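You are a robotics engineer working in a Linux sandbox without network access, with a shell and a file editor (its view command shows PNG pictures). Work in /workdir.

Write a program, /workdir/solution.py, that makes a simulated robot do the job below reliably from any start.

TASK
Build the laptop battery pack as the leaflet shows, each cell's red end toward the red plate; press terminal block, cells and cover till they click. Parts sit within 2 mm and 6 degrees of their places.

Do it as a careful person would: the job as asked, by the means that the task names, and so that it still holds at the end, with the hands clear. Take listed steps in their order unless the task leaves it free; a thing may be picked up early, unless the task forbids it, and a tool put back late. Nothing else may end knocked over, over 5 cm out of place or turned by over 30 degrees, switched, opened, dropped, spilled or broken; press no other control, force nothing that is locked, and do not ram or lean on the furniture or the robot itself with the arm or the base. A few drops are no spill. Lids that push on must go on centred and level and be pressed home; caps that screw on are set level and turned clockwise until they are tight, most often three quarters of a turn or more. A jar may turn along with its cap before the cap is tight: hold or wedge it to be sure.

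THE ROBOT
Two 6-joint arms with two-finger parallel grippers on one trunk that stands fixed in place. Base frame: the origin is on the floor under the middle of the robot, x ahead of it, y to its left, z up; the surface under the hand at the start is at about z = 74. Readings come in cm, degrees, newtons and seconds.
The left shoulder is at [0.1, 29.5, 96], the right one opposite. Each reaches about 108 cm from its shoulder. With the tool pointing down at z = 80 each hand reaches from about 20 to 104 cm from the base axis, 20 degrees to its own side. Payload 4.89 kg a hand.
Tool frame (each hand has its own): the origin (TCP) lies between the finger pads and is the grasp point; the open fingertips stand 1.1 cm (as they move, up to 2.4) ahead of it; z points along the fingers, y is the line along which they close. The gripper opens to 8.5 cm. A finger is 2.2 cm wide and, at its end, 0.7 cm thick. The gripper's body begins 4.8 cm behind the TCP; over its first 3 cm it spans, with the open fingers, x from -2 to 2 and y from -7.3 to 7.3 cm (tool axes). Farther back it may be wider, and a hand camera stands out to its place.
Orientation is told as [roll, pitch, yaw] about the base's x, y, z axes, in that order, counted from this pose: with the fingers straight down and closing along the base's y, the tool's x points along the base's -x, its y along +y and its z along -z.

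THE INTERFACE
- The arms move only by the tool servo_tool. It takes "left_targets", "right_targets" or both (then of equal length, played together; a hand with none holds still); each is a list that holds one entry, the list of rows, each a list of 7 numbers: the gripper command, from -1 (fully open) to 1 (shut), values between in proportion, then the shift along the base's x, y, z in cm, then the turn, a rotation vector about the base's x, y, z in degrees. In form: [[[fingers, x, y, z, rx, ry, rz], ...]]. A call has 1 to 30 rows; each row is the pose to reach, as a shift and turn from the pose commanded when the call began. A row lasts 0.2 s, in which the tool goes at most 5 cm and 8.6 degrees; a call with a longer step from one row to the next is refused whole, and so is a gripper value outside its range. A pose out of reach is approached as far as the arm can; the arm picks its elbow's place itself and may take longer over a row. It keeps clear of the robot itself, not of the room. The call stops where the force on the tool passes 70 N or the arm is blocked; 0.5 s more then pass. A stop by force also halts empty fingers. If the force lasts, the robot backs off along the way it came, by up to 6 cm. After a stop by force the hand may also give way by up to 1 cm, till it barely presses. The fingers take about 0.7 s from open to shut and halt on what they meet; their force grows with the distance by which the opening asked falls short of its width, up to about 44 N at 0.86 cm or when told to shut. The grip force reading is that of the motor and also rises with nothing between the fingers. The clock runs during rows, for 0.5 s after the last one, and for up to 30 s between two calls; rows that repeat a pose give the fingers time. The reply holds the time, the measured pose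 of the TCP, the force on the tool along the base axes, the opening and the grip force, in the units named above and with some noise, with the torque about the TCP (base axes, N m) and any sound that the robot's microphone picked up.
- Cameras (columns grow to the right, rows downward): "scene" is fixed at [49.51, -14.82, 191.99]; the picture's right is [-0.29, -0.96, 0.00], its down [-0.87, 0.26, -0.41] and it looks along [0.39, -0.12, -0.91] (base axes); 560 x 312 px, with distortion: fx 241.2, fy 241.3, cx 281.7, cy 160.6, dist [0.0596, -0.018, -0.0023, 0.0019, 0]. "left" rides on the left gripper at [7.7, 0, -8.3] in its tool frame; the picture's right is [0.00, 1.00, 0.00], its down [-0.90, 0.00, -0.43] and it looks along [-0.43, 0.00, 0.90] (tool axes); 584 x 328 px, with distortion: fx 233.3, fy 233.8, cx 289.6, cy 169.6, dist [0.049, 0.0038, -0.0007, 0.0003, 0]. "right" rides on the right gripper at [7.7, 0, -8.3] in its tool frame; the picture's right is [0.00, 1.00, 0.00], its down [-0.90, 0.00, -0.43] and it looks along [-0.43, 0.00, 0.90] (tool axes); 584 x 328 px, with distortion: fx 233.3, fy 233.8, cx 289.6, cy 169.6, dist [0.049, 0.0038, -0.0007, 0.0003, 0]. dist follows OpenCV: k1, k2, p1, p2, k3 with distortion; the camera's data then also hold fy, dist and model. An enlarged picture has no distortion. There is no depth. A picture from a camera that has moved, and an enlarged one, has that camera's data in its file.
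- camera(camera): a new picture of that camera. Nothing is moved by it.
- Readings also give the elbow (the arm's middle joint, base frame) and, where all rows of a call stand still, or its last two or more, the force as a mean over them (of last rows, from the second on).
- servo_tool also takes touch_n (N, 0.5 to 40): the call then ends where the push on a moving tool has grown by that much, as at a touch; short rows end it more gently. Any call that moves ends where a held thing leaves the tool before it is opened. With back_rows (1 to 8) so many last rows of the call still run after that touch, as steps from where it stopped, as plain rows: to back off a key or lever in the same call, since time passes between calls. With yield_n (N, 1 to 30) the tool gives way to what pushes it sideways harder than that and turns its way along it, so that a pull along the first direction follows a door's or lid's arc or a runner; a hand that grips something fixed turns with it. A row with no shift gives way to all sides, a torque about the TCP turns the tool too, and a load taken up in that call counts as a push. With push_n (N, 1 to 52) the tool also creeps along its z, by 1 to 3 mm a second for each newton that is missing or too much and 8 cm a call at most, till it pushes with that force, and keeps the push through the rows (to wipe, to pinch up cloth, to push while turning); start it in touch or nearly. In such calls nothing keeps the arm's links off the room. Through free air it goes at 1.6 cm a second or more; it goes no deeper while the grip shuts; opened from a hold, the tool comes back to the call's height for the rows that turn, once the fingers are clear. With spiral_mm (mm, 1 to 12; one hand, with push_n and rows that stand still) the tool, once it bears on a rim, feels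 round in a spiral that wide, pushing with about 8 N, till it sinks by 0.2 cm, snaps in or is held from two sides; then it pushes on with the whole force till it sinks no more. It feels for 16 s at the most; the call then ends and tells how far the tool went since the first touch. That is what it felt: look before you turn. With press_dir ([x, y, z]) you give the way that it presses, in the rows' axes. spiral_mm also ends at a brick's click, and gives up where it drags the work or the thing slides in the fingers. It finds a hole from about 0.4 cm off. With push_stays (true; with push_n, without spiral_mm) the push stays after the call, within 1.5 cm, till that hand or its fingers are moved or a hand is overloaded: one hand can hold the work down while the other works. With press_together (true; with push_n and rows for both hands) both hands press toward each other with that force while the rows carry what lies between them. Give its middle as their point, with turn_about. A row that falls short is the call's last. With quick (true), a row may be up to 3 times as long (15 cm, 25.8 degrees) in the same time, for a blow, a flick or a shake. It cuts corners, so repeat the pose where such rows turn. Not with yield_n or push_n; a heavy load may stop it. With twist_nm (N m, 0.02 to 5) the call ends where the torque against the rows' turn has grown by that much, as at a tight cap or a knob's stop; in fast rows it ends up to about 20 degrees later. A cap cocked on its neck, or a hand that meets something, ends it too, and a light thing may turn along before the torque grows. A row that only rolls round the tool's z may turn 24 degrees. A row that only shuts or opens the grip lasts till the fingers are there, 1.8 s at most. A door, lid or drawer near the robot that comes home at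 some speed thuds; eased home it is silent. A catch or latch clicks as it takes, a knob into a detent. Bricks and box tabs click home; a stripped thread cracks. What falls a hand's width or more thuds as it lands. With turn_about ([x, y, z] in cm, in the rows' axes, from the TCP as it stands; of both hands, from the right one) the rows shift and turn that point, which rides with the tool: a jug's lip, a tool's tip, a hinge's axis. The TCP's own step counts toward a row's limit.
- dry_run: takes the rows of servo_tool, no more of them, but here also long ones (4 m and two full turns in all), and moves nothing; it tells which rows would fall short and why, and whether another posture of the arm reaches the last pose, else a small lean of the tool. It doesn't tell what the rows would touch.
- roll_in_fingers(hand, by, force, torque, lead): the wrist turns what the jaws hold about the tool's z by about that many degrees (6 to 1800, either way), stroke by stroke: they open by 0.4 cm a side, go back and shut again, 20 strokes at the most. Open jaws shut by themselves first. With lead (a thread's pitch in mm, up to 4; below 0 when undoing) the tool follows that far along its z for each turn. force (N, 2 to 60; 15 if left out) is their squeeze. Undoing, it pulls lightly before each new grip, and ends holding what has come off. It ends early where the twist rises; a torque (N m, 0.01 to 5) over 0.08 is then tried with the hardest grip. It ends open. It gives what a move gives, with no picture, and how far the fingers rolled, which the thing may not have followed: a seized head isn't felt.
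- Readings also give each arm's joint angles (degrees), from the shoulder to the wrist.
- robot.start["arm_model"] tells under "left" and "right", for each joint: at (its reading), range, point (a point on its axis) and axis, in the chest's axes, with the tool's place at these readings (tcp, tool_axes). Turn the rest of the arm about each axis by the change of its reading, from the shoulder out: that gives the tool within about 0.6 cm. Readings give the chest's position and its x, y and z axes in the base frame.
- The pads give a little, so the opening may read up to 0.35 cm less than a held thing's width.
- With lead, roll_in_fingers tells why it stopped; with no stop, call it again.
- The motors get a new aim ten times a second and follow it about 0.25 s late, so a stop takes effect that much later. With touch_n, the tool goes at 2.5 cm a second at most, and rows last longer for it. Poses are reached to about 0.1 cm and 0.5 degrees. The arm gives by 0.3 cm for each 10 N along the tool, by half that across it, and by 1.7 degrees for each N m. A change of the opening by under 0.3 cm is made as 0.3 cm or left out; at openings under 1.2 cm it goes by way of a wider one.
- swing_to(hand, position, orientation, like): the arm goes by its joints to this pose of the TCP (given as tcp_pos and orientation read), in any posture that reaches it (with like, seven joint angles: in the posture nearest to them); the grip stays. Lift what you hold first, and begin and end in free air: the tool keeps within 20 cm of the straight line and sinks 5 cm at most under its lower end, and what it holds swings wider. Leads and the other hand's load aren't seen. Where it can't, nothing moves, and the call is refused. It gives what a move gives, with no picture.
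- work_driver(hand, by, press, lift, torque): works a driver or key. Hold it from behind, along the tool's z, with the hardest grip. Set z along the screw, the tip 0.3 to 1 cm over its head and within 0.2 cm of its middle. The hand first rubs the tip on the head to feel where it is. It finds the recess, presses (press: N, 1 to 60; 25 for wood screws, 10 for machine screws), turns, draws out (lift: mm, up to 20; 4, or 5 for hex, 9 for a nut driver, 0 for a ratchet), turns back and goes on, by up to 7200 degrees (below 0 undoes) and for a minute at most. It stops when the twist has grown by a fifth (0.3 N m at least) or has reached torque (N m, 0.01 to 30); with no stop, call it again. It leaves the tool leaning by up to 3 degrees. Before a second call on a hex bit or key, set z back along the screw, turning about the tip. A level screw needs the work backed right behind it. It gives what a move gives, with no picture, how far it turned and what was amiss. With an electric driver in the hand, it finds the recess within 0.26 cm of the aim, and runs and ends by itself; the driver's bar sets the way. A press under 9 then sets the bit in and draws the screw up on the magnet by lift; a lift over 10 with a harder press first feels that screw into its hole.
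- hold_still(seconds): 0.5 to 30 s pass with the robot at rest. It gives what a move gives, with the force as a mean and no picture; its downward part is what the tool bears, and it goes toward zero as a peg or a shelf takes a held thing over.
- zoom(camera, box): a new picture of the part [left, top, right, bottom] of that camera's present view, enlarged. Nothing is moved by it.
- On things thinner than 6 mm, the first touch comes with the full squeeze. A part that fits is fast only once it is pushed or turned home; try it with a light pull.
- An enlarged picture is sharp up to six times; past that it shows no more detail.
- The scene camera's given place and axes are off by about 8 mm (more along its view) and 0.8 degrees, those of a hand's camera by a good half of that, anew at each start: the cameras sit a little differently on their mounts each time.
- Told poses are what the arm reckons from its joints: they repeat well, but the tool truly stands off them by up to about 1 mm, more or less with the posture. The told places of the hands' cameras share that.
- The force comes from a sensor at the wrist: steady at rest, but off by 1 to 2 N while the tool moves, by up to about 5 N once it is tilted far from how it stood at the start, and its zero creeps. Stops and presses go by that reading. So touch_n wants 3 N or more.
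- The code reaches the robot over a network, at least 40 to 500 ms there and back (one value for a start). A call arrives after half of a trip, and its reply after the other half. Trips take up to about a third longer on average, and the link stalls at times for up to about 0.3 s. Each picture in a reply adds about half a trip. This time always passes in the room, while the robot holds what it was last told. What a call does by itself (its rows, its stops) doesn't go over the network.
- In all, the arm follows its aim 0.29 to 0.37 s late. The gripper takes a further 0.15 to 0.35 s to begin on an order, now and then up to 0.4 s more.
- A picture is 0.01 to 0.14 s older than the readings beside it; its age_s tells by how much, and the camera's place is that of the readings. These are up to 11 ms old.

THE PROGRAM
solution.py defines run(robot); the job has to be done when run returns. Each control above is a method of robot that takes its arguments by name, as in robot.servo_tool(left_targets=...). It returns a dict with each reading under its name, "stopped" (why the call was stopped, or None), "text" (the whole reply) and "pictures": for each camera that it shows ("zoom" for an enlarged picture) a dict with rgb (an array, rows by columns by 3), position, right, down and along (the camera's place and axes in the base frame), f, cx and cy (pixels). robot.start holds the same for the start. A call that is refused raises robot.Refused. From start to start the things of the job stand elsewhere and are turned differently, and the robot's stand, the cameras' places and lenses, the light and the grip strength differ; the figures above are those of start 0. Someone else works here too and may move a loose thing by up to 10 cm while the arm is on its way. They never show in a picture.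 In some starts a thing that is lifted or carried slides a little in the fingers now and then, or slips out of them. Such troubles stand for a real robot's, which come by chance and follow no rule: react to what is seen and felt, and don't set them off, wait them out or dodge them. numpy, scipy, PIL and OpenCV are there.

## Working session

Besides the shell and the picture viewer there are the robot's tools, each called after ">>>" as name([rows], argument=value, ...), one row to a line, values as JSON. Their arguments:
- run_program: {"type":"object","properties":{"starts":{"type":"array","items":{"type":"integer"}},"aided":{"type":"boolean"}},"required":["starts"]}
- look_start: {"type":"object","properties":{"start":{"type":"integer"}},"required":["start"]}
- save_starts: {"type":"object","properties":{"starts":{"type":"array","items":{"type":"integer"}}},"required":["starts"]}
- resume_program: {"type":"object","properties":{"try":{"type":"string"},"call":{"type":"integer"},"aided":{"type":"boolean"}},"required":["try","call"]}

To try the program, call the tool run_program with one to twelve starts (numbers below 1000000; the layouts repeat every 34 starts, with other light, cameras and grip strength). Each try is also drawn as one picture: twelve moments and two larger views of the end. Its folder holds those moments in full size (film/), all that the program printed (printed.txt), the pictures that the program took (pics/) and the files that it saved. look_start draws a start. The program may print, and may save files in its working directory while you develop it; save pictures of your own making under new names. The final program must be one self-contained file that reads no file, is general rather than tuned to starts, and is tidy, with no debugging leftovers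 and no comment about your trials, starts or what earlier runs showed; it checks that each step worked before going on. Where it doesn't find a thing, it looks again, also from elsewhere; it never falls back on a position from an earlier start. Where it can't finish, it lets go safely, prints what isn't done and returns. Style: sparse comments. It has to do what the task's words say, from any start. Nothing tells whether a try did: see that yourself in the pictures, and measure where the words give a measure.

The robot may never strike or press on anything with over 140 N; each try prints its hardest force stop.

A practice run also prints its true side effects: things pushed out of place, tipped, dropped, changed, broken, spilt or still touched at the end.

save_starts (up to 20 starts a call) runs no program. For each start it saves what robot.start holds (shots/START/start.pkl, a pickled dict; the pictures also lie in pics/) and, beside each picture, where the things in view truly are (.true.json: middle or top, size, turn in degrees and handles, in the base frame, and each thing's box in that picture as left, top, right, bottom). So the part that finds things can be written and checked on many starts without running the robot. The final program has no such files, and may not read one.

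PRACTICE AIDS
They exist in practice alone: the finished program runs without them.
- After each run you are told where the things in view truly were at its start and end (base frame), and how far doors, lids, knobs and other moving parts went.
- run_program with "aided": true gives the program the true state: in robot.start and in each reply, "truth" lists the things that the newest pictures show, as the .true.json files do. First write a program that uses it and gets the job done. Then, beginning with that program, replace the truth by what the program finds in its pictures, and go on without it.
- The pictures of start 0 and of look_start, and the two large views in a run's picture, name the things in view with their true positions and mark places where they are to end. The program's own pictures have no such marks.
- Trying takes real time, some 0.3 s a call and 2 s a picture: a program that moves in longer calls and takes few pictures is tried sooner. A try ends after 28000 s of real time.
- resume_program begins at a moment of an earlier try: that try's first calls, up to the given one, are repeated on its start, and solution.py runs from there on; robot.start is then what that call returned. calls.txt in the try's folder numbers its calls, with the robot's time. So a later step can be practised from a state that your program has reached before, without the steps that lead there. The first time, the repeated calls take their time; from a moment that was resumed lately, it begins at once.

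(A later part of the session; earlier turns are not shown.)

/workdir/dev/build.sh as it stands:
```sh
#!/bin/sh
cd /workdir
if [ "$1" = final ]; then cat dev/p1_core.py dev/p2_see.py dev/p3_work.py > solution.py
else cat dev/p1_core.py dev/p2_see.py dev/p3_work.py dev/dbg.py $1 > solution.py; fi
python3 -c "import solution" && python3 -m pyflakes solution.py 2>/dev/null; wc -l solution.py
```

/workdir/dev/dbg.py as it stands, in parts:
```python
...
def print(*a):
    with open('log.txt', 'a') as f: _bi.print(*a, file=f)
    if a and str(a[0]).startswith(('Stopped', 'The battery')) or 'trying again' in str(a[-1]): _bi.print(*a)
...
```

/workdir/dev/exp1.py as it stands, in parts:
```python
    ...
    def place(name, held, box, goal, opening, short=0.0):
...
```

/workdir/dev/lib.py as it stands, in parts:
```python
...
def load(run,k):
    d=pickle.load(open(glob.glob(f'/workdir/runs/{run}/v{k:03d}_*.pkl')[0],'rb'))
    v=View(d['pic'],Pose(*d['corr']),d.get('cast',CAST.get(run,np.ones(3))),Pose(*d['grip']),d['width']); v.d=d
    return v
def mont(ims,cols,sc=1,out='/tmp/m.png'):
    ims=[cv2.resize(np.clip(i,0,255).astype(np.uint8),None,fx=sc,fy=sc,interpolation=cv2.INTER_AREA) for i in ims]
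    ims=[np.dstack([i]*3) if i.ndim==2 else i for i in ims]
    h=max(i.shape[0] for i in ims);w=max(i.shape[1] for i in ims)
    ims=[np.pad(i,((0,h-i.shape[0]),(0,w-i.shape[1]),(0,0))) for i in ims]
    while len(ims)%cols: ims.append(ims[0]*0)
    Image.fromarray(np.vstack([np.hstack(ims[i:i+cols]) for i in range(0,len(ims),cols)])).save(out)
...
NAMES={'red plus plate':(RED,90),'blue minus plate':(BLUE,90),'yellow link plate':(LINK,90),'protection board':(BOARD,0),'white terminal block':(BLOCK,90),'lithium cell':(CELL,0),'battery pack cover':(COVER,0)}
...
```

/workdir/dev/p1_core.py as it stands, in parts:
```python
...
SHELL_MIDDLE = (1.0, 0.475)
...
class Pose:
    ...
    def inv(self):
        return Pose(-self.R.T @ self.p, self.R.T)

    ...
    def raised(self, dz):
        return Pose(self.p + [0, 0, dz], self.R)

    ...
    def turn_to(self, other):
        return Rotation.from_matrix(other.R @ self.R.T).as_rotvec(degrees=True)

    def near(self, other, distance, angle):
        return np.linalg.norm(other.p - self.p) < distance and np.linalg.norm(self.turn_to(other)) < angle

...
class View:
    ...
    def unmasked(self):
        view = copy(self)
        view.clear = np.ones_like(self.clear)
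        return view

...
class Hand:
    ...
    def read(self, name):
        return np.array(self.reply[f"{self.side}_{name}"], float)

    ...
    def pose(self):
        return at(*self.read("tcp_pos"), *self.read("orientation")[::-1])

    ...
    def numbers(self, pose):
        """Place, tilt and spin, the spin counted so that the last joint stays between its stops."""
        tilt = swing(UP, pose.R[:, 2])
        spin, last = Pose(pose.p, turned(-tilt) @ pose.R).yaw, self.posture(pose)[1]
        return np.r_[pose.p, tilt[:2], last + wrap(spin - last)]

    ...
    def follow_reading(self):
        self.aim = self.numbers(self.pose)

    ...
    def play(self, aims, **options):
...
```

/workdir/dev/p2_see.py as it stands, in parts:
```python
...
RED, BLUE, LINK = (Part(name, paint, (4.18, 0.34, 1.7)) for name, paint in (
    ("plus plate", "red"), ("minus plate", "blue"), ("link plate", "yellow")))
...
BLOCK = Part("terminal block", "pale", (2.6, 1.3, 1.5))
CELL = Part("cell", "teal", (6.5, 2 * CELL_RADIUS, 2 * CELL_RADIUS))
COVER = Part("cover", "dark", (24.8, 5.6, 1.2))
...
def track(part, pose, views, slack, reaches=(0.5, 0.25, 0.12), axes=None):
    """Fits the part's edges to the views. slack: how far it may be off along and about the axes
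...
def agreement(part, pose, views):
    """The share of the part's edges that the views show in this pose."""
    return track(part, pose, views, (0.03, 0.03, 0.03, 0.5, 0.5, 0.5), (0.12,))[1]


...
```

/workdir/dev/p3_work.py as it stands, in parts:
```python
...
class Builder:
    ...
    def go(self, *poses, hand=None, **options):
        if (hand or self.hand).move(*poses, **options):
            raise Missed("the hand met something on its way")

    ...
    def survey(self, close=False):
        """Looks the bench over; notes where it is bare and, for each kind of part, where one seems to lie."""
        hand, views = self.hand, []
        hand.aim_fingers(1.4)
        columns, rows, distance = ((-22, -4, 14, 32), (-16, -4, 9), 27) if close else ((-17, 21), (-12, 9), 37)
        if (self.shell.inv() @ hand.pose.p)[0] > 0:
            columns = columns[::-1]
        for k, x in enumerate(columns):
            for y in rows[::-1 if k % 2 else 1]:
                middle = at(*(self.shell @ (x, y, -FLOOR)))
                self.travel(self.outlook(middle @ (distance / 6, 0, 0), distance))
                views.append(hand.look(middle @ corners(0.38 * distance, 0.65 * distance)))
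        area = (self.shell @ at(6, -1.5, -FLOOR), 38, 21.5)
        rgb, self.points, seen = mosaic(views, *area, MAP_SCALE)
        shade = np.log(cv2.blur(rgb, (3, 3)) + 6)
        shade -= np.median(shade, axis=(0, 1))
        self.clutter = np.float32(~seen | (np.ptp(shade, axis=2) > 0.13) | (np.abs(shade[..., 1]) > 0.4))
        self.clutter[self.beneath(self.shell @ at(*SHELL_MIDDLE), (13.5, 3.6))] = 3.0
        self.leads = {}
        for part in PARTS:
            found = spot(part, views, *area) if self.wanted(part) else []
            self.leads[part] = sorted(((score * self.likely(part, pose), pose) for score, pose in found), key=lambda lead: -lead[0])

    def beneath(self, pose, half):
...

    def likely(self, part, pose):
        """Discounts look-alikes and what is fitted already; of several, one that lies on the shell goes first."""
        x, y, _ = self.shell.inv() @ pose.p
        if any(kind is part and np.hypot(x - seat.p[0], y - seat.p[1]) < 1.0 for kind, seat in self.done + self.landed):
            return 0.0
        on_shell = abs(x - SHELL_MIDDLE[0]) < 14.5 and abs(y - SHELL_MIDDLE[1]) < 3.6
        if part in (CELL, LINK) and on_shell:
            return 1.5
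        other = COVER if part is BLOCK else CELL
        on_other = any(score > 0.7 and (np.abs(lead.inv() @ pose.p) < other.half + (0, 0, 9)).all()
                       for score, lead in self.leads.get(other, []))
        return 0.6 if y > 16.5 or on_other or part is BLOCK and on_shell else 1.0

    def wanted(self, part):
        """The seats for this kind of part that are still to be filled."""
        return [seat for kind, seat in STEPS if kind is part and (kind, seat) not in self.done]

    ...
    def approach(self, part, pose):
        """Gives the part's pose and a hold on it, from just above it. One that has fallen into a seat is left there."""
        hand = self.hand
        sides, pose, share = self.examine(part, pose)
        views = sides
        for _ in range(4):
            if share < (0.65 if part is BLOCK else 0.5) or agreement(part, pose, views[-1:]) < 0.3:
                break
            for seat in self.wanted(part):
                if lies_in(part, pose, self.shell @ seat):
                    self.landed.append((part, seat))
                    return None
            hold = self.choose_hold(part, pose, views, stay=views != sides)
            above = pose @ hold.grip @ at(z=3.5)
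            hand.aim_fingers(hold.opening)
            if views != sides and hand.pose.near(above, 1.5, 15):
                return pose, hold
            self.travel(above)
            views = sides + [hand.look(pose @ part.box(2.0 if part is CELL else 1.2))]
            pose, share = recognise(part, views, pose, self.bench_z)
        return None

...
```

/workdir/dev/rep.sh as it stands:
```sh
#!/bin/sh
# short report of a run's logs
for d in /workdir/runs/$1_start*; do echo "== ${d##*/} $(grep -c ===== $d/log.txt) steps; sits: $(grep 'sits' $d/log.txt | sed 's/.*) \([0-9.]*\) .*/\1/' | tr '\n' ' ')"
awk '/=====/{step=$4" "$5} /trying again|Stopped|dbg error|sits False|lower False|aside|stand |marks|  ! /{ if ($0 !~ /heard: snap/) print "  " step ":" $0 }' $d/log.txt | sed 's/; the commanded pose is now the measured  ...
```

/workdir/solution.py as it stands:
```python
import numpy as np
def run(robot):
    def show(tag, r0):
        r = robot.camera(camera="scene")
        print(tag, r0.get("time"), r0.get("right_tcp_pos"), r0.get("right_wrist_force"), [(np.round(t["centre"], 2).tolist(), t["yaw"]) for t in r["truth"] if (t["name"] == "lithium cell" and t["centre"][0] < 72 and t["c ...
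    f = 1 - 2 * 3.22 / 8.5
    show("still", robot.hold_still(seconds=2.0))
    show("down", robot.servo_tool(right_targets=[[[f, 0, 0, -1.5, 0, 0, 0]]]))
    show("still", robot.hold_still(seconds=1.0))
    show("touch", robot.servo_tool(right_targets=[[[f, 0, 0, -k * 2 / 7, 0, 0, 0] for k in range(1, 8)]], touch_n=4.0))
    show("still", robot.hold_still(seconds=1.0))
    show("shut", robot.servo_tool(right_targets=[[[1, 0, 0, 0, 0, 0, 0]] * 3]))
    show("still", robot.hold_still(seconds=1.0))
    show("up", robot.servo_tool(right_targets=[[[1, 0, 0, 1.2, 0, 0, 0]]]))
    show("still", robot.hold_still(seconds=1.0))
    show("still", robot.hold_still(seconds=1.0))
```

```bash
cd /workdir && cat dev/x_slide.py | head -40; cat > /tmp/a.py <<'E'
exec(open('/workdir/dev/lib.py').read())
from multiprocessing import Pool
PN={p.name:p for p in PARTS}
TN={v[0]:k for k,v in NAMES.items()}
def one(f):
    run,k=f.split('/')[-2],int(f.split('/')[-1][1:4])
    v=load(run,k); e=v.d['extra']
    if 'held' not in e: return
    part=PN[e['part']]; held=Pose(*e['held']); grip=v.grip; views=[v.unmasked()]
    firm, share = track(part, grip @ held, views, (0.01, 0.05, 0.01, 0.1, 0.1, 0.3), (0.25, 0.12), grip.R)
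    slid, better = track(part, firm, views, (0.6, 0.002, 0.6, 0.1, 12, 0.05), (0.9, 0.5, 0.25, 0.12), grip.R)
    s2, b2 = track(part, firm, views, (0.15, 0.002, 0.25, 0.1, 6, 0.05), (0.4, 0.25, 0.12), grip.R)
    T=[t for t in v.d['truth'] or [] if t['name']==TN[part]]
    if not T: return
    t=min(T,key=lambda t:np.linalg.norm(t['centre']-firm.p))
    d=lambda p:np.r_[grip.R.T@(p.p-firm.p),(grip.R.T@firm.turn_to(p))[1]]
    return run,k,part.name[:5],share,better,d(slid),b2,d(s2),grip.R.T@(t['centre']-firm.p)
fs=sorted(glob.glob('/workdir/runs/01[1245]_*/v*_insert.pkl'))
R=[r for r in Pool(4).map(one,fs) if r]
print(len(R))
for r in R:
    if r[4]>r[3]+0.1 or r[6]>r[3]+0.1 or r[3]<0.5 or abs(r[8][0])>.2 or abs(r[8][2]+.1)>.2: print(r[0][:3],r[0][9:],r[1],r[2],'%.2f | %.2f'%r[3:5],r[5],'| %.2f'%r[6],r[7],'| true',r[8])
E
python3 /tmp/a.py
```

```text
def run(robot):
    b = Builder(robot); hand = b.hand
    BITE[CELL] = 1.7
    b.helper.move(at(40, 38, 112)); hand.move(at(*hand.aim[:2], 112))
    b.shell = calibrate(hand)
    for k in range(12):
        part = CELL
        try:
            pose, hold = b.find(part)
            held = b.take(part, pose, hold)
            start = hand.commanded
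            rel = []
            for p in (start.raised(1.5), b.inward(start).raised(2.5), b.inward(start).raised(2.5) @ at(yaw=40 if hand.aim[5] < 0 else -40), start.raised(1.5)):
                b.go(p, step=2.5)
                view = hand.look(hand.pose @ held @ part.box(0.6))
                print('   ', _t(), 'w %.2f' % hand.opening, _truth(part, view.grip @ held))
            b.set_aside(part, held, hold)
        except (Dropped, Missed) as t:
            print(_t(), 'TROUBLE', repr(t), 'w %.2f' % hand.opening)
            b.lift(4.0); b.leads = None
    b.withdraw()
145
012 0 33 link  0.65 | 0.87 [-0.06 -0.   -0.06  0.15] | 0.87 [-0.06 -0.   -0.06  0.13] | true [-0.03  0.02 -0.45]
012 0 94 cell 0.41 | 0.72 [ 0.04 -0.    0.1   0.62] | 0.71 [ 0.04 -0.    0.1   0.66] | true [ 0.07 -0.07 -0.17]
012 13 61 termi 0.63 | 1.00 [ 0.03 -0.    0.02  4.04] | 1.00 [ 0.03 -0.    0.03  3.83] | true [0.02 0.02 0.04]
012 13 96 cover 0.70 | 0.86 [-0.06  0.    0.07 -0.13] | 0.86 [-0.06  0.    0.07 -0.13] | true [-0.04 -0.04 -0.02]
012 8 42 termi 0.84 | 0.70 [ -0.75  -0.     0.98 -12.66] | 0.82 [-0.02 -0.   -0.01 -0.85] | true [0.01 0.07 0.11]
014 13 47 plus  0.08 | 0.00 [-0.42 -0.    0.23 -7.62] | 0.08 [-0.04  0.   -0.03 -3.14] | true [-0.36  0.04 -0.38]
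014 13 71 prote 0.58 | 0.68 [-0.05 -0.   -0.02 -1.66] | 0.68 [-0.05 -0.   -0.01 -1.47] | true [-0.04 -0.02 -0.09]
014 13 84 termi 0.41 | 0.92 [-0.09  0.   -0.09 -0.75] | 0.92 [-0.09  0.   -0.1  -0.72] | true [-0.12 -0.02 -0.14]
014 8 38 link  0.02 | 0.08 [-0.04 -0.    0.03 -3.05] | 0.08 [-0.02 -0.    0.   -3.14] | true [-0.28  0.01 -0.26]
014 8 75 termi 0.88 | 0.72 [ -1.05   0.     1.42 -16.62] | 0.86 [-0.   -0.   -0.   -0.62] | true [-0.02  0.12  0.1 ]
015 1 38 prote 0.62 | 0.60 [-0.01  0.    0.32 -0.11] | 0.73 [0.04 0.   0.1  0.07] | true [ 0.1  -0.08 -0.14]
015 1 46 cell 0.41 | 0.67 [-0.08 -0.    0.23  1.55] | 0.65 [-0.05 -0.    0.19  1.22] | true [ 0.    0.01 -0.07]
015 1 55 cell 0.55 | 0.74 [ 0.13  0.    0.13 -3.6 ] | 0.74 [ 0.08  0.    0.06 -1.  ] | true [ 0.06 -0.03 -0.12]
015 1 59 cell 0.35 | 0.58 [-0.09  0.   -0.02  0.56] | 0.58 [-0.07  0.   -0.04  0.41] | true [-0.08 -0.01 -0.19]
015 16 82 cell 0.52 | 0.71 [ 0.08  0.    0.09 -1.04] | 0.71 [ 0.06 -0.    0.08 -0.33] | true [ 0.03  0.05 -0.04]
015 19 59 cell 0.61 | 0.75 [ 0.   -0.    0.01 -2.41] | 0.77 [-0.06 -0.   -0.02 -0.23] | true [ 0.08  0.11 -0.18]
015 19 75 cell 0.62 | 0.64 [ 0.16 -0.   -0.18 -1.68] | 0.62 [ 0.01 -0.   -0.02 -0.43] | true [-0.03 -0.12 -0.3 ]
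015 19 87 cover 0.69 | 0.86 [ 0.07  0.   -0.08 -0.3 ] | 0.86 [ 0.07  0.   -0.08 -0.31] | true [ 0.02 -0.04 -0.28]
015 2 42 termi 0.78 | 0.98 [ 0.13 -0.   -0.13  1.97] | 0.98 [ 0.1  -0.   -0.09  1.71] | true [ 0.06 -0.05  0.04]
015 2 50 cell 0.49 | 0.70 [ 0.1  -0.   -0.   -0.31] | 0.70 [ 0.07 -0.    0.03 -0.06] | true [-0.    0.1  -0.03]
015 3 54 cell 0.64 | 0.75 [ 0.05 -0.    0.04  0.38] | 0.74 [ 0.04 -0.    0.05  0.47] | true [ 0.03  0.08 -0.06]
015 4 18 plus  0.53 | 0.67 [-0.06 -0.   -0.03 -0.19] | 0.64 [-0.06 -0.   -0.03 -0.26] | true [-0.1  -0.06 -0.03]
015 4 58 cell 0.51 | 0.62 [ 0.13 -0.   -0.07 -0.79] | 0.62 [ 0.06 -0.    0.01 -0.16] | true [ 0.03 -0.05  0.03]
015 7 38 prote 0.69 | 0.80 [ 0.01 -0.    0.1   0.03] | 0.80 [ 0.01 -0.    0.09 -0.04] | true [-0.02 -0.09  0.05]
015 7 43 termi 0.35 | 0.69 [ -1.06   0.     1.08 -18.66] | 0.86 [ 0.19  0.    0.02 -1.78] | true [0.1  0.03 0.04]
015 7 44 termi 0.33 | 0.55 [ -1.18   0.     1.19 -14.79] | 0.84 [ 0.18 -0.    0.1  -0.15] | true [ 0.09 -0.    0.15]
015 7 45 termi 0.33 | 0.84 [ -0.9    0.     1.5  -19.94] | 0.84 [ 0.18 -0.    0.08 -2.38] | true [ 0.08 -0.03  0.13]
015 7 56 cell 0.52 | 0.80 [-0.07  0.   -0.04 -0.18] | 0.81 [-0.06  0.   -0.04 -0.22] | true [-0.17  0.06  0.03]
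015 7 68 cell 0.26 | 0.58 [ 0.07  0.    0.12 -0.09] | 0.59 [0.06 0.   0.13 0.02] | true [ 0.07 -0.08  0.03]
015 7 76 cell 0.39 | 0.62 [-0.02  0.   -0.04 -1.94] | 0.65 [-0.05  0.   -0.09 -0.5 ] | true [-0.1   0.15 -0.11]
015 7 80 cover 0.73 | 0.93 [-0.03 -0.   -0.08 -0.4 ] | 0.93 [-0.03 -0.   -0.08 -0.41] | true [-0.1   0.08 -0.12]
```

```bash
cd /workdir && for s in 0 5; do echo "# $s"; grep -E "rec2|w [0-9]|TROUBLE|taken" runs/013_start$s/log.txt | sed 's/.*true-est//; s/yaw.*tilt/t/; s/.*taken.*/>/; s/.*TROUBLE/TR/; s/  */ /g; s/0\././g' | tr '\n' ' ' | sed 's/\(\[[^]]*\] t [0-9]* \) *>/\n\1>/g' | cut -c1-170; echo; done
```

```text
# 0
 
[-.06 .03 -.18] t 0 >  [-.08 .01 -.19] t 1  [-.08 -. -.2 ] t 1  [-.05 .06 -.12] t 1  [-.04 . -.2 ] t 1  [-. -.02 -.23] t 12  [-.03 .01 -.17] t 12 [109 v22] hold (-.00 .00
[-.04 -.06 -.19] t 6 >  [-.04 -.09 -.13] t 5  [-.06 -.11 -.17] t 5  [-.08 -.01 -.17] t 4  [-.02 -.08 -.14] t 5  [-.03 -.06 -.22] t 6  [-.04 -.03 -.17] t 6 [173 v34] hold 
[-.05 -.02 -.18] t 6 >  [-.06 -.07 -.14] t 7  [-.05 -.07 -.11] t 7  [-.14 -.03 -.14] t 6  [-.04 -.04 -.15] t 7  [ .02 -.06 -.23] t 6  [-.01 -.05 -.18] t 6 [237 v46] hold 
[-.05 -.02 -.2 ] t 6 >  [ .05 -.1 -.23] t 7  [ .05 -.07 -.23] t 7  [-.01 -.05 -.16] t 7  [ .01 -.05 -.36] t 8  [-.05 -.09 -.22] t 6  [-.06 -.07 -.2 ] t 6 [340 v64] hold (

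# 5
 [-.06 .05 -.06] t 0  
[-.04 .04 -.09] t 0 >  [ . .01 -.13] t 1  [-.03 . -.14] t 1  [ . .06 -.15] t 2  [-.02 .03 -.04] t 1  [-.02 -.01 -.07] t 5  [ . -.03 -.03] t 5 [106 v22] hold (-.00 .00 1.6
```

```bash
cd /workdir && python3 - <<'E'
import re
p='dev/p3_work.py'; s=open(p).read()
s=s.replace('''    slid, better = track(part, firm, views, (0.6, 0.002, 0.6, 0.1, 12, 0.05), (0.9, 0.5, 0.25, 0.12), grip.R)
    return grip.inv() @ (slid if better > share + 0.12 and not slid.near(firm, 0.18, 2.5) else firm)
''','''    slid, better = track(part, firm, views, (0.15, 0.002, 0.2, 0.1, 6, 0.05), (0.4, 0.25, 0.12), grip.R)
    return grip.inv() @ (slid if better > share + 0.12 else firm)
''')
s=s.replace('''            self.leads[part] = sorted(((score * self.likely(part, pose), pose) for score, pose in found), key=lambda lead: -lead[0])
''','''            self.leads[part] = sorted(((self.rank(part, pose, score), pose) for score, pose in found), key=lambda lead: -lead[0])
''')
old=s[s.index("    def likely(self"):s.index("    def wanted(self")]
new='''    def rank(self, part, pose, score):
        """Discounts look-alikes. Of several, one on the shell goes first, then the cell that could soonest roll off the bench."""
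        x, y, _ = self.shell.inv() @ pose.p
        if any(kind is part and np.hypot(x - seat.p[0], y - seat.p[1]) < 1.0 for kind, seat in self.done + self.landed):
            return 0.0
        on_shell = abs(x - SHELL_MIDDLE[0]) < 14.5 and abs(y - SHELL_MIDDLE[1]) < 3.6
        if part in (CELL, LINK) and on_shell:
            return 1.5 * score
        if part is CELL:
            return min(score, 0.7) - 0.002 * y
        other = COVER if part is BLOCK else CELL
        on_other = any(value > 0.65 and (np.abs(lead.inv() @ pose.p) < other.half + (0, 0, 9)).all()
                       for value, lead in self.leads.get(other, []))
        return score * (0.6 if y > 16.5 or on_other or part is BLOCK and on_shell else 1.0)

    def is_fitted(self, pose):
        """Whether a part that is in its seat already takes up this place."""
        return any((np.abs((self.shell @ seat).inv() @ pose.p) < part.half + 0.2).all() for part, seat in self.done + self.landed)

'''
s=s.replace(old,new)
s=s.replace('''            if share < (0.65 if part is BLOCK else 0.5) or agreement(part, pose, views[-1:]) < 0.3:
''','''            if share < (0.65 if part is BLOCK else 0.5) or agreement(part, pose, views[-1:]) < 0.3 or self.is_fitted(pose):
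''')
open(p,'w').write(s)
E
cat > dev/x_probe.py <<'E'


_lower = Builder.lower
def _probe(self, part, grip):
    hand = self.hand
    k = len(self.done)
    if (part is BLOCK or k in (6, 7, 8, 10)) and k not in EXTRA.setdefault('probed', set()):
        EXTRA['probed'].add(k)
        top = 0.8 if part is BLOCK else 1.69
        hand.follow_reading()
        self.go(grip.raised(hand.aim[2] - grip.p[2]), grip.raised(top + 0.6), step=1.5)
        hand.play([hand.aim] * 3)
        f0, t0 = hand.read("wrist_force"), hand.read("ft_torque")
        offs = [(d, 0) for d in (0, -.06, .06, -.12, .12, -.18, .18, -.26, .26)]
        if part is BLOCK:
            offs += [(0, d) for d in (-.06, .06, -.12, .12, -.18, .18, -.26, .26)]
        for dx, dy in offs:
            g = Pose(grip.p + self.shell.R @ (dx, dy, 0), grip.R)
            self.go(g.raised(top + 0.5))
            out = []
            for h in (top - 0.03, top - 0.14, top - 0.25):
                hand.play([hand.numbers(g.raised(h))] * 3)
                f = hand.read("wrist_force") - f0
                out.append(f[2])
                if f[2] > 2.2:
                    break
            print('   PROBE', k, '%.2f %.2f' % (dx, dy), self.shell.R.T @ (hand.pose.p - grip.p), np.round(out, 1), self.shell.R.T @ f, self.shell.R.T @ (hand.read("ft_torque") - t0))
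            self.go(g.raised(top + 0.5))
    return _lower(self, part, grip)
Builder.lower = _probe
E
dev/build.sh dev/x_probe.py
```

```text
1488 solution.py
```

>>> run_program(starts=[4,16,19,6,8,10], aided=true)

```text
start 4: the program ran to its end; ended at 846 s after 577 calls; force stops 0; side effects: none; picture: runs/018_start4/film.png
truly, at the start (base frame, cm): blue minus plate middle [74.6, -6.0, 75.4], turned -89.0 degrees; yellow link plate middle [74.7, -12.4, 75.4], turned -89.0 degrees; yellow link plate middle [74.5, -2.8, 75.4], turned -89.0 degrees; red plus plate middle [74.6, -9.2, 75.4], turned -89.0 degrees; protection board middle [74.5, 0.4, 75.3], turned 1.0 degrees; white terminal block middle [80.7, -44.6, 74.7], turned -148.0 degrees; lithium cell middle [69.7, -37.6, 75.4], turned -83.0 degrees; lithium cell middle [64.3, -29.0, 75.2], turned 46.0 degrees; lithium cell middle [66.0, -8.4, 74.9], turned 117.0 degrees; lithium cell middle [76.4, -53.8, 74.9], turned -28.0 degrees; lithium cell middle [67.0, -54.2, 74.9], turned -168.0 degrees; lithium cell middle [88.7, -47.1, 74.9], turned -77.0 degrees; battery pack cover middle [93.1, -12.5, 74.6], turned -98.0 degrees; slotted parts stand middle [74.6, -6.0, 74.5], turned -89.0 degrees; cell cradle middle [70.0, -36.0, 74.5], turned -90.0 degrees; wireless card middle [48.0, -73.0, 90.1], turned -83.0 degrees
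truly, at the end (base frame, cm): blue minus plate middle [82.1, -11.4, 75.5], turned -90.0 degrees; yellow link plate middle [82.1, -18.4, 75.5], turned -90.0 degrees; yellow link plate middle [82.1, -25.5, 75.5], turned -90.0 degrees; red plus plate middle [82.1, -32.5, 75.5], turned -90.0 degrees; protection board middle [84.7, -22.0, 75.5], turned -90.0 degrees; lithium cell middle [81.0, -15.0, 75.6], turned -90.0 degrees; lithium cell middle [83.2, -29.0, 75.6], turned -90.0 degrees; lithium cell middle [83.2, -15.0, 75.6], turned -90.0 degrees; lithium cell middle [81.0, -29.0, 75.6], turned -90.0 degrees; battery pack cover middle [82.6, -23.0, 76.1], turned -90.0 degrees; battery pack shell middle [82.6, -23.0, 75.2], turned -90.0 degrees; cell cradle middle [70.0, -36.0, 74.5], turned -90.0 degrees; slotted parts stand middle [74.6, -6.0, 74.5], turned -89.0 degrees; battery leaflet middle [112.1, -34.1, 87.3], turned -97.0 degrees
the cell slipped out of the fingers - trying again
The battery pack is built.

start 16: the program ran to its end; ended at 950 s after 561 calls; force stops 0; side effects: none; picture: runs/018_start16/film.png
truly, at the start (base frame, cm): blue minus plate middle [72.3, -5.9, 75.4], turned -87.0 degrees; yellow link plate middle [72.7, -12.3, 75.4], turned -87.0 degrees; yellow link plate middle [72.1, -2.7, 75.4], turned -87.0 degrees; red plus plate middle [72.5, -9.1, 75.4], turned -87.0 degrees; protection board middle [72.0, 0.5, 75.3], turned 3.0 degrees; white terminal block middle [90.2, -27.2, 74.7], turned 177.0 degrees; lithium cell middle [68.6, -19.5, 74.9], turned 80.0 degrees; lithium cell middle [81.7, -45.0, 74.9], turned 89.0 degrees; lithium cell middle [94.3, -35.3, 74.9], turned 161.0 degrees;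 lithium cell middle [61.0, -33.5, 74.9], turned 80.0 degrees; lithium cell middle [73.3, -19.9, 74.9], turned -99.0 degrees; lithium cell middle [78.6, -55.1, 74.9], turned -25.0 degrees; battery pack cover middle [95.0, -11.3, 74.6], turned -74.0 degrees; cell cradle middle [70.0, -36.0, 74.5], turned -90.0 degrees; battery pack shell middle [82.5, -23.0, 75.2], turned -90.0 degrees; slotted parts stand middle [72.3, -5.9, 74.5], turned -87.0 degrees
truly, at the end (base frame, cm): blue minus plate middle [82.2, -11.5, 75.5], turned -90.0 degrees; yellow link plate middle [82.1, -25.5, 75.5], turned -90.0 degrees; yellow link plate middle [82.1, -18.5, 75.5], turned -90.0 degrees; red plus plate middle [82.1, -32.6, 75.5], turned -90.0 degrees; protection board middle [84.8, -22.1, 75.5], turned 90.0 degrees; white terminal block middle [82.6, -34.8, 75.4], turned -90.0 degrees; lithium cell middle [83.2, -22.0, 75.6], turned -90.0 degrees; lithium cell middle [81.0, -29.0, 75.6], turned -89.0 degrees; lithium cell middle [83.2, -29.0, 75.6], turned -90.0 degrees; battery pack cover middle [82.6, -23.0, 76.1], turned -90.0 degrees; battery pack shell middle [82.6, -23.0, 75.2], turned -90.0 degrees; cell cradle middle [70.0, -36.0, 74.5], turned -90.0 degrees; slotted parts stand middle [72.3, -5.9, 74.5], turned -87.0 degrees; battery leaflet middle [114.5, -23.1, 87.3], turned -86.0 degrees
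The battery pack is built.

start 19: the program ran to its end; ended at 815 s after 544 calls; force stops 0; side effects: none; picture: runs/018_start19/film.png
truly, at the start (base frame, cm): blue minus plate middle [72.1, -7.3, 75.4], turned -102.0 degrees; yellow link plate middle [70.8, -13.6, 75.4], turned -102.0 degrees; yellow link plate middle [72.8, -4.2, 75.4], turned -102.0 degrees; red plus plate middle [71.5, -10.5, 75.4], turned -102.0 degrees; protection board middle [73.4, -1.1, 75.3], turned -12.0 degrees; white terminal block middle [64.9, -21.0, 74.7], turned -18.0 degrees; lithium cell middle [74.1, -57.6, 74.9], turned 12.0 degrees; lithium cell middle [77.0, -34.5, 74.9], turned -63.0 degrees; lithium cell middle [91.1, -42.1, 74.9], turned 163.0 degrees; lithium cell middle [62.0, -31.1, 74.9], turned -102.0 degrees; lithium cell middle [83.4, -55.0, 74.9], turned 154.0 degrees; lithium cell middle [61.3, -41.5, 74.9], turned -123.0 degrees; battery pack cover middle [94.4, -15.1, 74.6], turned -87.0 degrees; laptop drive middle [32.0, -60.0, 90.3], turned -83.0 degrees; wireless card middle [43.0, -73.0, 90.1], turned -90.0 degrees; wireless card middle [38.0, -73.0, 90.1], turned -97.0 degrees
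truly, at the end (base frame, cm): blue minus plate middle [82.2, -11.5, 75.5], turned -90.0 degrees; yellow link plate middle [82.1, -25.5, 75.5], turned -90.0 degrees; yellow link plate middle [82.1, -18.5, 75.5], turned -90.0 degrees; red plus plate middle [82.1, -32.5, 75.5], turned -90.0 degrees; protection board middle [84.7, -22.0, 75.5], turned 90.0 degrees; white terminal block middle [82.6, -34.7, 75.4], turned -90.0 degrees; lithium cell middle [81.0, -15.0, 75.6], turned -90.0 degrees; lithium cell middle [81.0, -29.0, 75.6], turned -90.0 degrees; lithium cell middle [83.2, -22.0, 75.6], turned -90.0 degrees; lithium cell middle [83.2, -15.0, 75.6], turned -89.0 degrees; battery pack cover middle [82.6, -23.0, 76.1], turned -90.0 degrees; battery pack shell middle [82.6, -23.0, 75.2], turned -90.0 degrees; battery leaflet middle [109.9, -24.0, 87.3], turned -88.0 degrees; cell cradle middle [70.0, -36.0, 74.5], turned -90.0 degrees; slotted parts stand middle [72.1, -7.3, 74.5], turned -102.0 degrees
The battery pack is built.

start 6: the program ran to its end; ended at 970 s after 612 calls; force stops 0; side effects: none; picture: runs/018_start6/film.png
truly, at the start (base frame, cm): blue minus plate middle [63.1, -13.0, 75.4], turned -78.0 degrees; yellow link plate middle [64.5, -19.2, 75.4], turned -78.0 degrees; yellow link plate middle [62.5, -9.8, 75.4], turned -78.0 degrees; red plus plate middle [63.8, -16.1, 75.4], turned -78.0 degrees; protection board middle [61.8, -6.7, 75.3], turned 12.0 degrees; white terminal block middle [62.5, -54.8, 74.7], turned 14.0 degrees; lithium cell middle [80.7, -50.8, 74.9], turned -133.0 degrees; lithium cell middle [52.2, -22.8, 74.9], turned 63.0 degrees; lithium cell middle [62.5, -28.2, 75.2],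 turned -116.0 degrees; lithium cell middle [61.8, -37.3, 75.4], turned 98.0 degrees; lithium cell middle [72.5, -61.7, 74.9], turned -39.0 degrees; lithium cell middle [53.7, -56.1, 74.9], turned 21.0 degrees; battery pack cover middle [83.7, -20.3, 74.6], turned -81.0 degrees; cell cradle middle [60.8, -40.7, 74.5], turned -89.0 degrees; slotted parts stand middle [63.1, -13.0, 74.5], turned -78.0 degrees; battery pack shell middle [72.5, -28.0, 75.2], turned -90.0 degrees
truly, at the end (base frame, cm): blue minus plate middle [72.1, -16.4, 75.5], turned -90.0 degrees; yellow link plate middle [72.1, -30.5, 75.5], turned -90.0 degrees; yellow link plate middle [72.1, -23.4, 75.5], turned -90.0 degrees; red plus plate middle [72.1, -37.5, 75.5], turned -90.0 degrees; protection board middle [74.7, -27.0, 75.5], turned 90.0 degrees; lithium cell middle [71.0, -34.0, 75.6], turned -90.0 degrees; lithium cell middle [73.2, -20.0, 75.6], turned -90.0 degrees; lithium cell middle [73.2, -34.0, 75.6], turned -90.0 degrees; lithium cell middle [71.0, -27.0, 75.6], turned -90.0 degrees; battery pack cover middle [72.6, -28.0, 76.1], turned -90.0 degrees; battery pack shell middle [72.6, -28.0, 75.2], turned -90.0 degrees; cell cradle middle [60.8, -40.7, 74.5], turned -89.0 degrees; slotted parts stand middle [63.1, -13.0, 74.5], turned -78.0 degrees; battery leaflet middle [103.3, -35.3, 87.3], turned -85.0 degrees
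the cell was not gripped - trying again
the cell slipped out of the fingers - trying again
the cell slipped out of the fingers - trying again
The battery pack is built.

start 8: the program ran to its end; ended at 956 s after 547 calls; force stops 0; side effects: none; picture: runs/018_start8/film.png
truly, at the start (base frame, cm): blue minus plate middle [58.1, -9.3, 75.4], turned -90.0 degrees; yellow link plate middle [58.2, -15.7, 75.4], turned -90.0 degrees; yellow link plate middle [58.1, -6.1, 75.4], turned -90.0 degrees; red plus plate middle [58.2, -12.5, 75.4], turned -90.0 degrees; protection board middle [58.1, -2.9, 75.3], turned 0.0 degrees; white terminal block middle [73.7, -28.0, 74.7], turned 44.0 degrees; lithium cell middle [55.2, -24.1, 75.4], turned -1.0 degrees; lithium cell middle [48.3, -34.7, 75.2], turned -17.0 degrees; lithium cell middle [56.7, -53.5, 74.9], turned -146.0 degrees; lithium cell middle [48.0, -17.1, 74.9], turned 125.0 degrees; lithium cell middle [71.9, -39.7, 74.9], turned -177.0 degrees; lithium cell middle [54.8, -41.1, 75.4], turned -1.0 degrees; battery pack cover middle [81.6, -18.7, 74.6], turned -92.0 degrees; cell cradle middle [55.0, -32.5, 74.5], turned -91.0 degrees; battery pack shell middle [67.5, -23.0, 75.2], turned -90.0 degrees; slotted parts stand middle [58.1, -9.3, 74.5], turned -90.0 degrees
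truly, at the end (base frame, cm): blue minus plate middle [67.1, -11.5, 75.5], turned -90.0 degrees; yellow link plate middle [67.2, -25.5, 75.5], turned -89.0 degrees; yellow link plate middle [67.1, -18.5, 75.5], turned -90.0 degrees; red plus plate middle [67.1, -32.5, 75.5], turned -90.0 degrees; protection board middle [69.7, -22.0, 75.5], turned 90.0 degrees; white terminal block middle [67.6, -34.8, 75.4], turned -90.0 degrees; lithium cell middle [66.0, -15.0, 75.6], turned -90.0 degrees; lithium cell middle [68.2, -15.0, 75.6], turned -90.0 degrees; lithium cell middle [66.0, -29.0, 75.6], turned -90.0 degrees; battery pack cover middle [67.6, -23.0, 76.1], turned -90.0 degrees; battery pack shell middle [67.6, -23.0, 75.2], turned -90.0 degrees; cell cradle middle [55.0, -32.5, 74.5], turned -91.0 degrees; slotted parts stand middle [58.1, -9.3, 74.5], turned -90.0 degrees; battery leaflet middle [98.0, -26.7, 87.3], turned -94.0 degrees
The battery pack is built.

start 10: the program ran to its end; ended at 958 s after 627 calls; force stops 0; side effects: none; picture: runs/018_start10/film.png
truly, at the start (base frame, cm): blue minus plate middle [53.2, -15.9, 75.4], turned -86.0 degrees; yellow link plate middle [53.6, -22.3, 75.4], turned -86.0 degrees; yellow link plate middle [53.0, -12.7, 75.4], turned -86.0 degrees; red plus plate middle [53.4, -19.1, 75.4], turned -86.0 degrees; protection board middle [52.8, -9.5, 75.3], turned 4.0 degrees; white terminal block middle [71.6, -50.9, 74.7], turned 138.0 degrees; lithium cell middle [53.6, -63.9, 74.9], turned 118.0 degrees; lithium cell middle [46.4, -22.1, 74.9], turned -94.0 degrees; lithium cell middle [68.9, -58.3, 74.9], turned 45.0 degrees; lithium cell middle [51.9, -39.9, 75.2],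 turned -176.0 degrees; lithium cell middle [51.0, -31.0, 74.9], turned -35.0 degrees; lithium cell middle [49.7, -55.1, 74.9], turned 114.0 degrees; battery pack cover middle [78.5, -33.9, 74.6], turned -87.0 degrees; cell cradle middle [58.1, -45.8, 74.5], turned -92.0 degrees; slotted parts stand middle [53.2, -15.9, 74.5], turned -86.0 degrees; battery pack shell middle [67.5, -33.0, 75.2], turned -90.0 degrees
truly, at the end (base frame, cm): blue minus plate middle [67.1, -21.5, 75.5], turned -90.0 degrees; yellow link plate middle [67.2, -35.5, 75.5], turned -90.0 degrees; yellow link plate middle [67.1, -28.5, 75.5], turned -90.0 degrees; red plus plate middle [67.1, -42.6, 75.5], turned -90.0 degrees; protection board middle [69.7, -32.0, 75.5], turned -90.0 degrees; white terminal block middle [67.5, -44.8, 75.5], turned -91.0 degrees; lithium cell middle [68.2, -25.0, 75.6], turned -90.0 degrees; lithium cell middle [66.0, -25.0, 75.6], turned -90.0 degrees; lithium cell middle [68.2, -39.0, 75.6], turned -90.0 degrees; battery pack cover middle [67.6, -33.0, 76.1], turned -90.0 degrees; battery pack shell middle [67.6, -33.0, 75.2], turned -90.0 degrees; cell cradle middle [58.1, -45.8, 74.5], turned -92.0 degrees; slotted parts stand middle [53.2, -15.9, 74.5], turned -86.0 degrees; battery leaflet middle [99.5, -31.7, 87.3], turned -93.0 degrees
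the cell slipped out of the fingers - trying again
The battery pack is built.
```

```bash
cd /workdir && cat > /tmp/a.py <<'E'
import re,glob,numpy as np
for d in sorted(glob.glob('runs/018_*')):
    rows={}
    for l in open(d+'/log.txt'):
        if 'PROBE' in l:
            m=re.match(r'\s*PROBE (\d+) (\S+) (\S+) \[(.*?)\] \[(.*?)\] \[(.*?)\] \[(.*?)\]',l)
            k=int(m[1]); dx,dy=float(m[2]),float(m[3]); p,f,F,T=[np.array(m[i].split(),float) for i in (4,5,6,7)]
            rows.setdefault((k,'y' if dy else 'x'),[]).append((p[1] if dy else p[0],len(f),f[-1],T[1],p[2]))
    print(d[9:])
    for k,r in rows.items():
        print('  ',k,' '.join('%+.2f:%s'%(x,'  .   ' if f<2.2 else '%d%s%+.2f'%(n,'',t)) for x,n,f,t,z in sorted(r)).replace('0.','.'))
E
python3 /tmp/a.py; dev/rep.sh 018 120 | grep -v "first touch"
```

```text
start10
   (5, 'x') -.24:  .    -.13:  .    -.12:  .    -.01:  .    +.01:3+.00 +.08:  .    +.13:  .    +.17:  .    +.28:  .   
   (5, 'y') -.29:3+.03 -.23:3+.05 -.11:  .    -.10:3+.01 +.04:3-.02 +.07:3+.00 +.09:3-.06 +.16:3-.01
   (6, 'x') -.24:2+.11 -.23:3+.21 -.08:3+.18 -.03:  .    -.03:  .    +.04:  .    +.06:  .    +.12:3-.13 +.27:2-.01
   (7, 'x') -.23:1+.17 -.14:  .    -.11:  .    -.01:  .    +.06:  .    +.10:  .    +.13:  .    +.20:2-.12 +.24:2-.12
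   (8, 'x') -.19:2+.13 -.16:2+.16 -.06:  .    +.01:  .    +.04:  .    +.15:3-.04 +.18:3-.07 +.26:3-.00 +.31:3-.00
   (10, 'x') -.30:1+.09 -.18:  .    -.11:  .    -.11:  .    -.03:  .    +.01:  .    +.10:1-.12 +.10:2-.08 +.19:2-.13
start16
   (5, 'x') -.30:  .    -.19:  .    -.13:  .    -.10:2-.04 -.02:  .    +.06:  .    +.08:  .    +.17:  .    +.24:  .   
   (5, 'y') -.24:2-.02 -.19:2+.12 -.16:2+.05 -.06:  .    +.02:  .    +.07:2+.06 +.17:2+.02 +.21:2-.08
   (6, 'x') -.22:2+.06 -.14:2+.01 -.07:  .    -.02:  .    +.01:  .    +.07:  .    +.09:  .    +.14:  .    +.26:2-.13
   (7, 'x') -.21:1+.08 -.21:1-.04 -.08:1+.15 -.04:  .    +.01:  .    +.09:  .    +.12:  .    +.21:2-.00 +.27:2-.05
   (8, 'x') -.19:2+.07 -.13:2+.05 -.05:  .    -.01:  .    +.02:  .    +.10:1-.06 +.14:2-.14 +.26:1-.16 +.31:2-.05
   (10, 'x') -.25:1+.16 -.17:2+.05 -.03:  .    +.02:  .    +.03:  .    +.09:  .    +.11:2-.19 +.19:2+.01 +.32:2-.12
start19
   (5, 'x') -.27:  .    -.18:  .    -.17:  .    -.14:  .    -.04:  .    +.02:  .    +.03:  .    +.13:  .    +.24:  .   
   (5, 'y') -.27:2-.10 -.18:2-.04 -.11:2-.08 -.00:  .    +.09:2-.03 +.13:1-.05 +.15:1-.06 +.23:1-.04
   (6, 'x') -.24:2+.10 -.16:  .    -.12:  .    -.04:  .    +.03:  .    +.06:3-.08 +.13:3-.14 +.24:3-.10 +.27:2-.05
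   (7, 'x') -.20:2+.06 -.17:2+.03 -.08:2+.02 -.04:  .    +.04:  .    +.07:  .    +.12:2-.17 +.24:2-.14 +.34:2-.14
   (8, 'x') -.23:1+.08 -.17:  .    -.11:  .    -.01:  .    +.00:  .    +.10:2-.14 +.10:2-.21 +.18:2-.14 +.33:1-.13
   (10, 'x') -.27:3+.16 -.16:2+.13 -.09:  .    -.09:  .    +.01:  .    +.02:  .    +.12:2-.04 +.12:2-.15 +.27:2-.07
start4
   (5, 'x') -.25:  .    -.18:  .    -.09:  .    +.00:  .    +.00:  .    +.11:  .    +.12:  .    +.23:  .    +.24:  .   
   (5, 'y') -.25:2-.12 -.14:3-.07 -.11:3-.11 -.00:  .    +.11:2-.04 +.17:2-.16 +.23:2-.10 +.24:2-.08
   (6, 'x') -.35:3+.19 -.21:3+.22 -.12:  .    -.04:  .    -.03:  .    +.04:3-.16 +.08:  .    +.19:3-.15 +.29:3-.14
   (7, 'x') -.30:3+.17 -.25:3+.18 -.19:3+.17 -.12:  .    -.02:  .    -.01:  .    +.05:  .    +.17:2-.05 +.19:2+.03
   (8, 'x') -.34:2+.10 -.24:2+.08 -.15:2+.08 -.15:2+.07 -.07:  .    +.03:  .    +.03:  .    +.14:  .    +.20:3-.07
   (10, 'x') -.28:2+.09 -.20:2+.07 -.11:2+.09 -.05:  .    +.04:  .    +.07:  .    +.17:3-.13 +.21:2-.09 +.22:3-.10
start6
   (5, 'x') -.29:  .    -.19:  .    -.13:  .    -.06:  .    -.02:2-.06 -.00:  .    +.11:  .    +.16:  .    +.25:  .   
   (5, 'y') -.31:  .    -.18:2-.02 -.14:2-.06 -.11:2-.01 +.01:  .    +.13:2-.11 +.15:2-.11 +.27:2-.11
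   (6, 'x') -.31:2+.03 -.20:2+.01 -.16:2-.03 -.08:  .    -.03:  .    +.07:  .    +.09:2-.13 +.11:2-.19 +.22:2-.18
   (7, 'x') -.26:2+.15 -.25:1+.02 -.13:2+.15 -.06:  .    -.04:  .    +.00:2-.02 +.11:2-.01 +.18:2-.05 +.22:2-.03
   (8, 'x') -.24:2+.07 -.16:2+.15 -.12:  .    -.07:  .    +.04:3-.14 +.09:3-.12 +.11:3-.12 +.18:3-.09 +.28:  .   
   (10, 'x') -.27:2+.17 -.25:3+.20 -.13:  .    -.03:  .    +.02:  .    +.05:  .    +.10:2-.13 +.17:2-.16 +.27:3-.09
start8
   (5, 'x') -.24:  .    -.18:  .    -.16:2+.01 -.10:  .    -.02:2+.01 +.05:  .    +.06:  .    +.21:  .    +.21:  .   
   (5, 'y') -.20:1+.05 -.15:1+.04 -.09:1+.06 +.01:  .    +.08:2+.02 +.12:2+.02 +.25:2+.06 +.30:2+.00
   (6, 'x') -.28:3+.14 -.16:2+.16 -.10:  .    -.03:  .    -.01:  .    +.07:  .    +.12:  .    +.22:3-.05 +.28:3-.12
   (7, 'x') -.18:1+.10 -.13:  .    -.13:  .    -.02:  .    -.01:  .    +.12:2-.05 +.13:2-.08 +.21:2-.11 +.27:2-.21
   (8, 'x') -.31:2+.11 -.21:2+.14 -.12:  .    -.11:  .    -.06:  .    +.04:  .    +.09:  .    +.15:2-.09 +.17:2-.08
   (10, 'x') -.30:2+.12 -.15:  .    -.14:1+.13 -.07:  .    -.02:  .    +.00:  .    +.07:  .    +.15:2-.03 +.22:2-.05
== 018_start10 13 steps; sits: 0.83 0.65 0.83 0.80 0.45 0.57 0.80 0.67 0.67 0.80 0.80 0.78 0.73 
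 5 terminal: ! [402] row 3 (right hand): it sank and bears again, or is held from two sides ['the right tool went since 
 9 cell: ! [704] row 4 (right hand): the held thing left the tool []
 9 cell:the cell slipped out of the fingers - trying again
== 018_start16 13 steps; sits: 0.90 0.70 0.90 0.84 0.66 1.00 0.91 0.87 0.91 0.87 0.87 0.81 0.80 
 12 cover: ! [914] row 3 (right hand): it sank and bears again, or is held from two sides ['the right tool went since th
== 018_start19 13 steps; sits: 0.88 0.68 0.80 0.89 0.65 1.00 0.91 0.83 0.75 0.91 0.99 0.91 0.79 
== 018_start4 13 steps; sits: 0.80 0.64 0.86 0.84 0.59 1.00 0.90 0.81 0.68 0.84 0.84 0.78 0.86 
 6 cell: ! [373] row 13 (right hand): the held thing left the tool []
 6 cell:the cell slipped out of the fingers - trying again
== 018_start6 13 steps; sits: 0.90 0.70 0.89 0.89 0.51 0.94 0.94 0.78 0.84 0.87 0.90 0.81 0.79 
 5 terminal: ! [364] row 3 (right hand): it sank and bears again, or is held from two sides ['the right tool went since 
 7 cell:the cell was not gripped - trying again
 8 cell: ! [611] row 28 (right hand): the held thing left the tool []
 8 cell:the cell slipped out of the fingers - trying again
 9 cell: ! [736] row 8 (right hand): the held thing left the tool []
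 9 cell:the cell slipped out of the fingers - trying again
== 018_start8 13 steps; sits: 0.89 0.67 0.87 0.83 0.63 0.82 0.84 0.65 0.74 0.83 0.93 0.87 0.73 
```

```bash
cd /workdir && cat > /tmp/a.py <<'E'
import re,glob,numpy as np
np.set_printoptions(precision=2, suppress=True, linewidth=200)
for d in sorted(glob.glob('runs/018_*'))[1:4]:
    rows={}
    for l in open(d+'/log.txt'):
        if 'PROBE' in l:
            m=re.match(r'\s*PROBE (\d+) (\S+) (\S+) \[(.*?)\] \[(.*?)\] \[(.*?)\] \[(.*?)\]',l)
            k=int(m[1]); dx,dy=float(m[2]),float(m[3]); p,f,F,T=[np.array(m[i].split(),float) for i in (4,5,6,7)]
            top=0.8 if k==5 else 1.69
            rows.setdefault(k,[]).append((p[0]-dx,p[1]-dy,p[2]-top+0.03+0.11*(len(f)-1),f[-1]))
    print(d[9:])
    for k,r in list(rows.items())[:3]:
        r=np.array(r)[:9]
        print('  ',k,'ex',(100*r[:,0]).round().astype(int),'ey',(100*r[:,1]).round().astype(int),'ez',(100*r[:,2]).round().astype(int))
E
python3 /tmp/a.py; grep -m3 "servo_tool" -A14 runs/018_start16/printed.txt | head; awk '/===== 7 /{p=1} /===== 8 /{p=0} p' runs/018_start6/log.txt | grep -v PROBE | cut -c1-150 | head -12
```

```text
start16
   5 ex [-2 -4  0 -1 -4 -1 -1 -4 -2] ey [-2 -6  0 -1  3 -2  3  1 -2] ez [ 5 11  6  0  1  2  6  2  2]
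   6 ex [ 1  4  3  5 -5  4 -4  4  0] ey [-2  2  1  4  1  5  3  0  3] ez [-3 -5 -2 -2  0 13 -3 14 11]
   7 ex [ 1  2  3  4  0 -3  3  5  1] ey [ 8  5  2 -1  4  4 -1  5  5] ez [ 3  5  5  7  1 10 14 11 13]
start19
   5 ex [ -4  -8  -3  -6 -10   1  -5  -1  -2] ey [ 1  5 -1  3 -1  6  6  5  3] ez [-3  1 -2 -1  6  2  3  1 -1]
   6 ex [ 6  2 -3  0  1  2  6  2  1] ey [ 4  4  4 10  2  0  2  4  1] ez [14 -1  2 -2 15 -2 16 15  5]
   7 ex [4 2 1 4 0 1 6 6 8] ey [3 8 2 7 3 4 7 4 5] ez [ 0 -2  2 13 14 14 18 14 19]
start4
   5 ex [ 0  6  6  3 -1  0  5  1 -2] ey [ 3  1  1  2  4 -1  3 -2  4] ez [ 4 -3  2  1  1  2  3  3  0]
   6 ex [-3  2 -2  0 -4 -3  1 -9  3] ey [4 4 7 5 5 4 4 2 8] ez [-3  2 17 -1 -1 17 17 16 15]
   7 ex [-2 -6 -7 -7 -7 -7 -1 -4 -7] ey [1 4 4 6 6 8 9 5 6] ez [ 0 -1  2 20  4 19 11 21 14]
[463 v47] ===== 7 cell
[472 v48]  rec1 (29.12 -18.20 0.24 | 0.0 -0.7 111.0) 0.99 true-est [-0.08  0.   -0.09] yaw 0.1 tilt 0
[479 v49]  rec2 (29.13 -18.19 0.23 | 0.0 -0.4 110.8) 0.93 true-est [-0.08  0.02 -0.08] yaw 0.3 tilt 0
[479 v49]  hold (-0.00 0.00 2.14 | 0.0 0.0 0.0) open 3.22 fit yaw 21
the cell was not gripped - trying again
[493 v53] survey cove:0.96,0.46 cell:0.74,0.72,0.72,0.70,0.70,0.68 plus: minu: link: prot: term:
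[504 v54]  rec1 (29.11 -18.22 0.25 | 0.0 -0.7 111.0) 0.99 true-est [-0.06 -0.01 -0.1 ] yaw 0.1 tilt 0
[506 v55]  rec2 (29.16 -18.22 0.16 | -0.0 0.1 110.7) 0.99 true-est [-0.05  0.03 -0.01] yaw 0.4 tilt 0
[506 v55]  hold (0.00 0.00 2.14 | 0.0 0.0 180.0) open 3.22 fit yaw -159
[514 v55]  taken 1.80
      route [ 29. -18.] [19.  6.] [0. 6.] [0. 1.]
[525 v56]  inhand (-0.01 0.06 0.00 | 0.0 -0.0 -0.1) true-est [ 0.   -0.03 -0.06] yaw 0.0 tilt 6
```

```bash
cd /workdir && awk '$2>478 && $2<488' runs/018_start6/calls.txt | tr '\n' ';'; cat > /tmp/a.py <<'E'
exec(open('/workdir/dev/lib.py').read())
run='018_start6'
ims=[]
for k in (48,49,50,53,54,55):
    v=load(run,k); print(k,v.d['names'][1],v.d['t'],v.grip)
    ims.append(v.rgb)
ims=ims[:2]+[ims[2],np.array(Image.open('shots/6/pics/000_scene.png').convert('RGB'))]
mont(ims,2,1.0)
print([(t['name'],t['centre']) for t in v.d['truth']][:3])
E
python3 /tmp/a.py
```

```text
293 479.4 s servo_tool;294 479.6 s zoom;295 481.0 s servo_tool;296 482.1 s servo_tool;297 483.6 s servo_tool;298 485.8 s servo_tool;299 485.9 s zoom;300 487.9 s servo_tool;301 487.9 s zoom;48 examine 471.6 (48.91 -48.30 84.60 | 0.0 0.0 -160.1)
49 approach 479.4 (53.84 -56.15 80.73 | -0.0 0.4 20.9)
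50 survey 485.8 (63.90 -48.02 100.73 | 0.1 13.5 0.3)
53 survey 493.0 (63.99 -10.08 100.81 | 0.0 13.5 0.1)
54 examine 504.1 (48.89 -48.18 84.63 | -0.2 -0.4 -159.8)
55 approach 506.2 (53.78 -56.08 80.67 | -0.1 0.2 -159.3)
[('blue minus plate', [72.0, -16.5, 75.5]), ('yellow link plate', [72.0, -30.5, 75.5]), ('yellow link plate', [72.0, -23.5, 75.5])]
```

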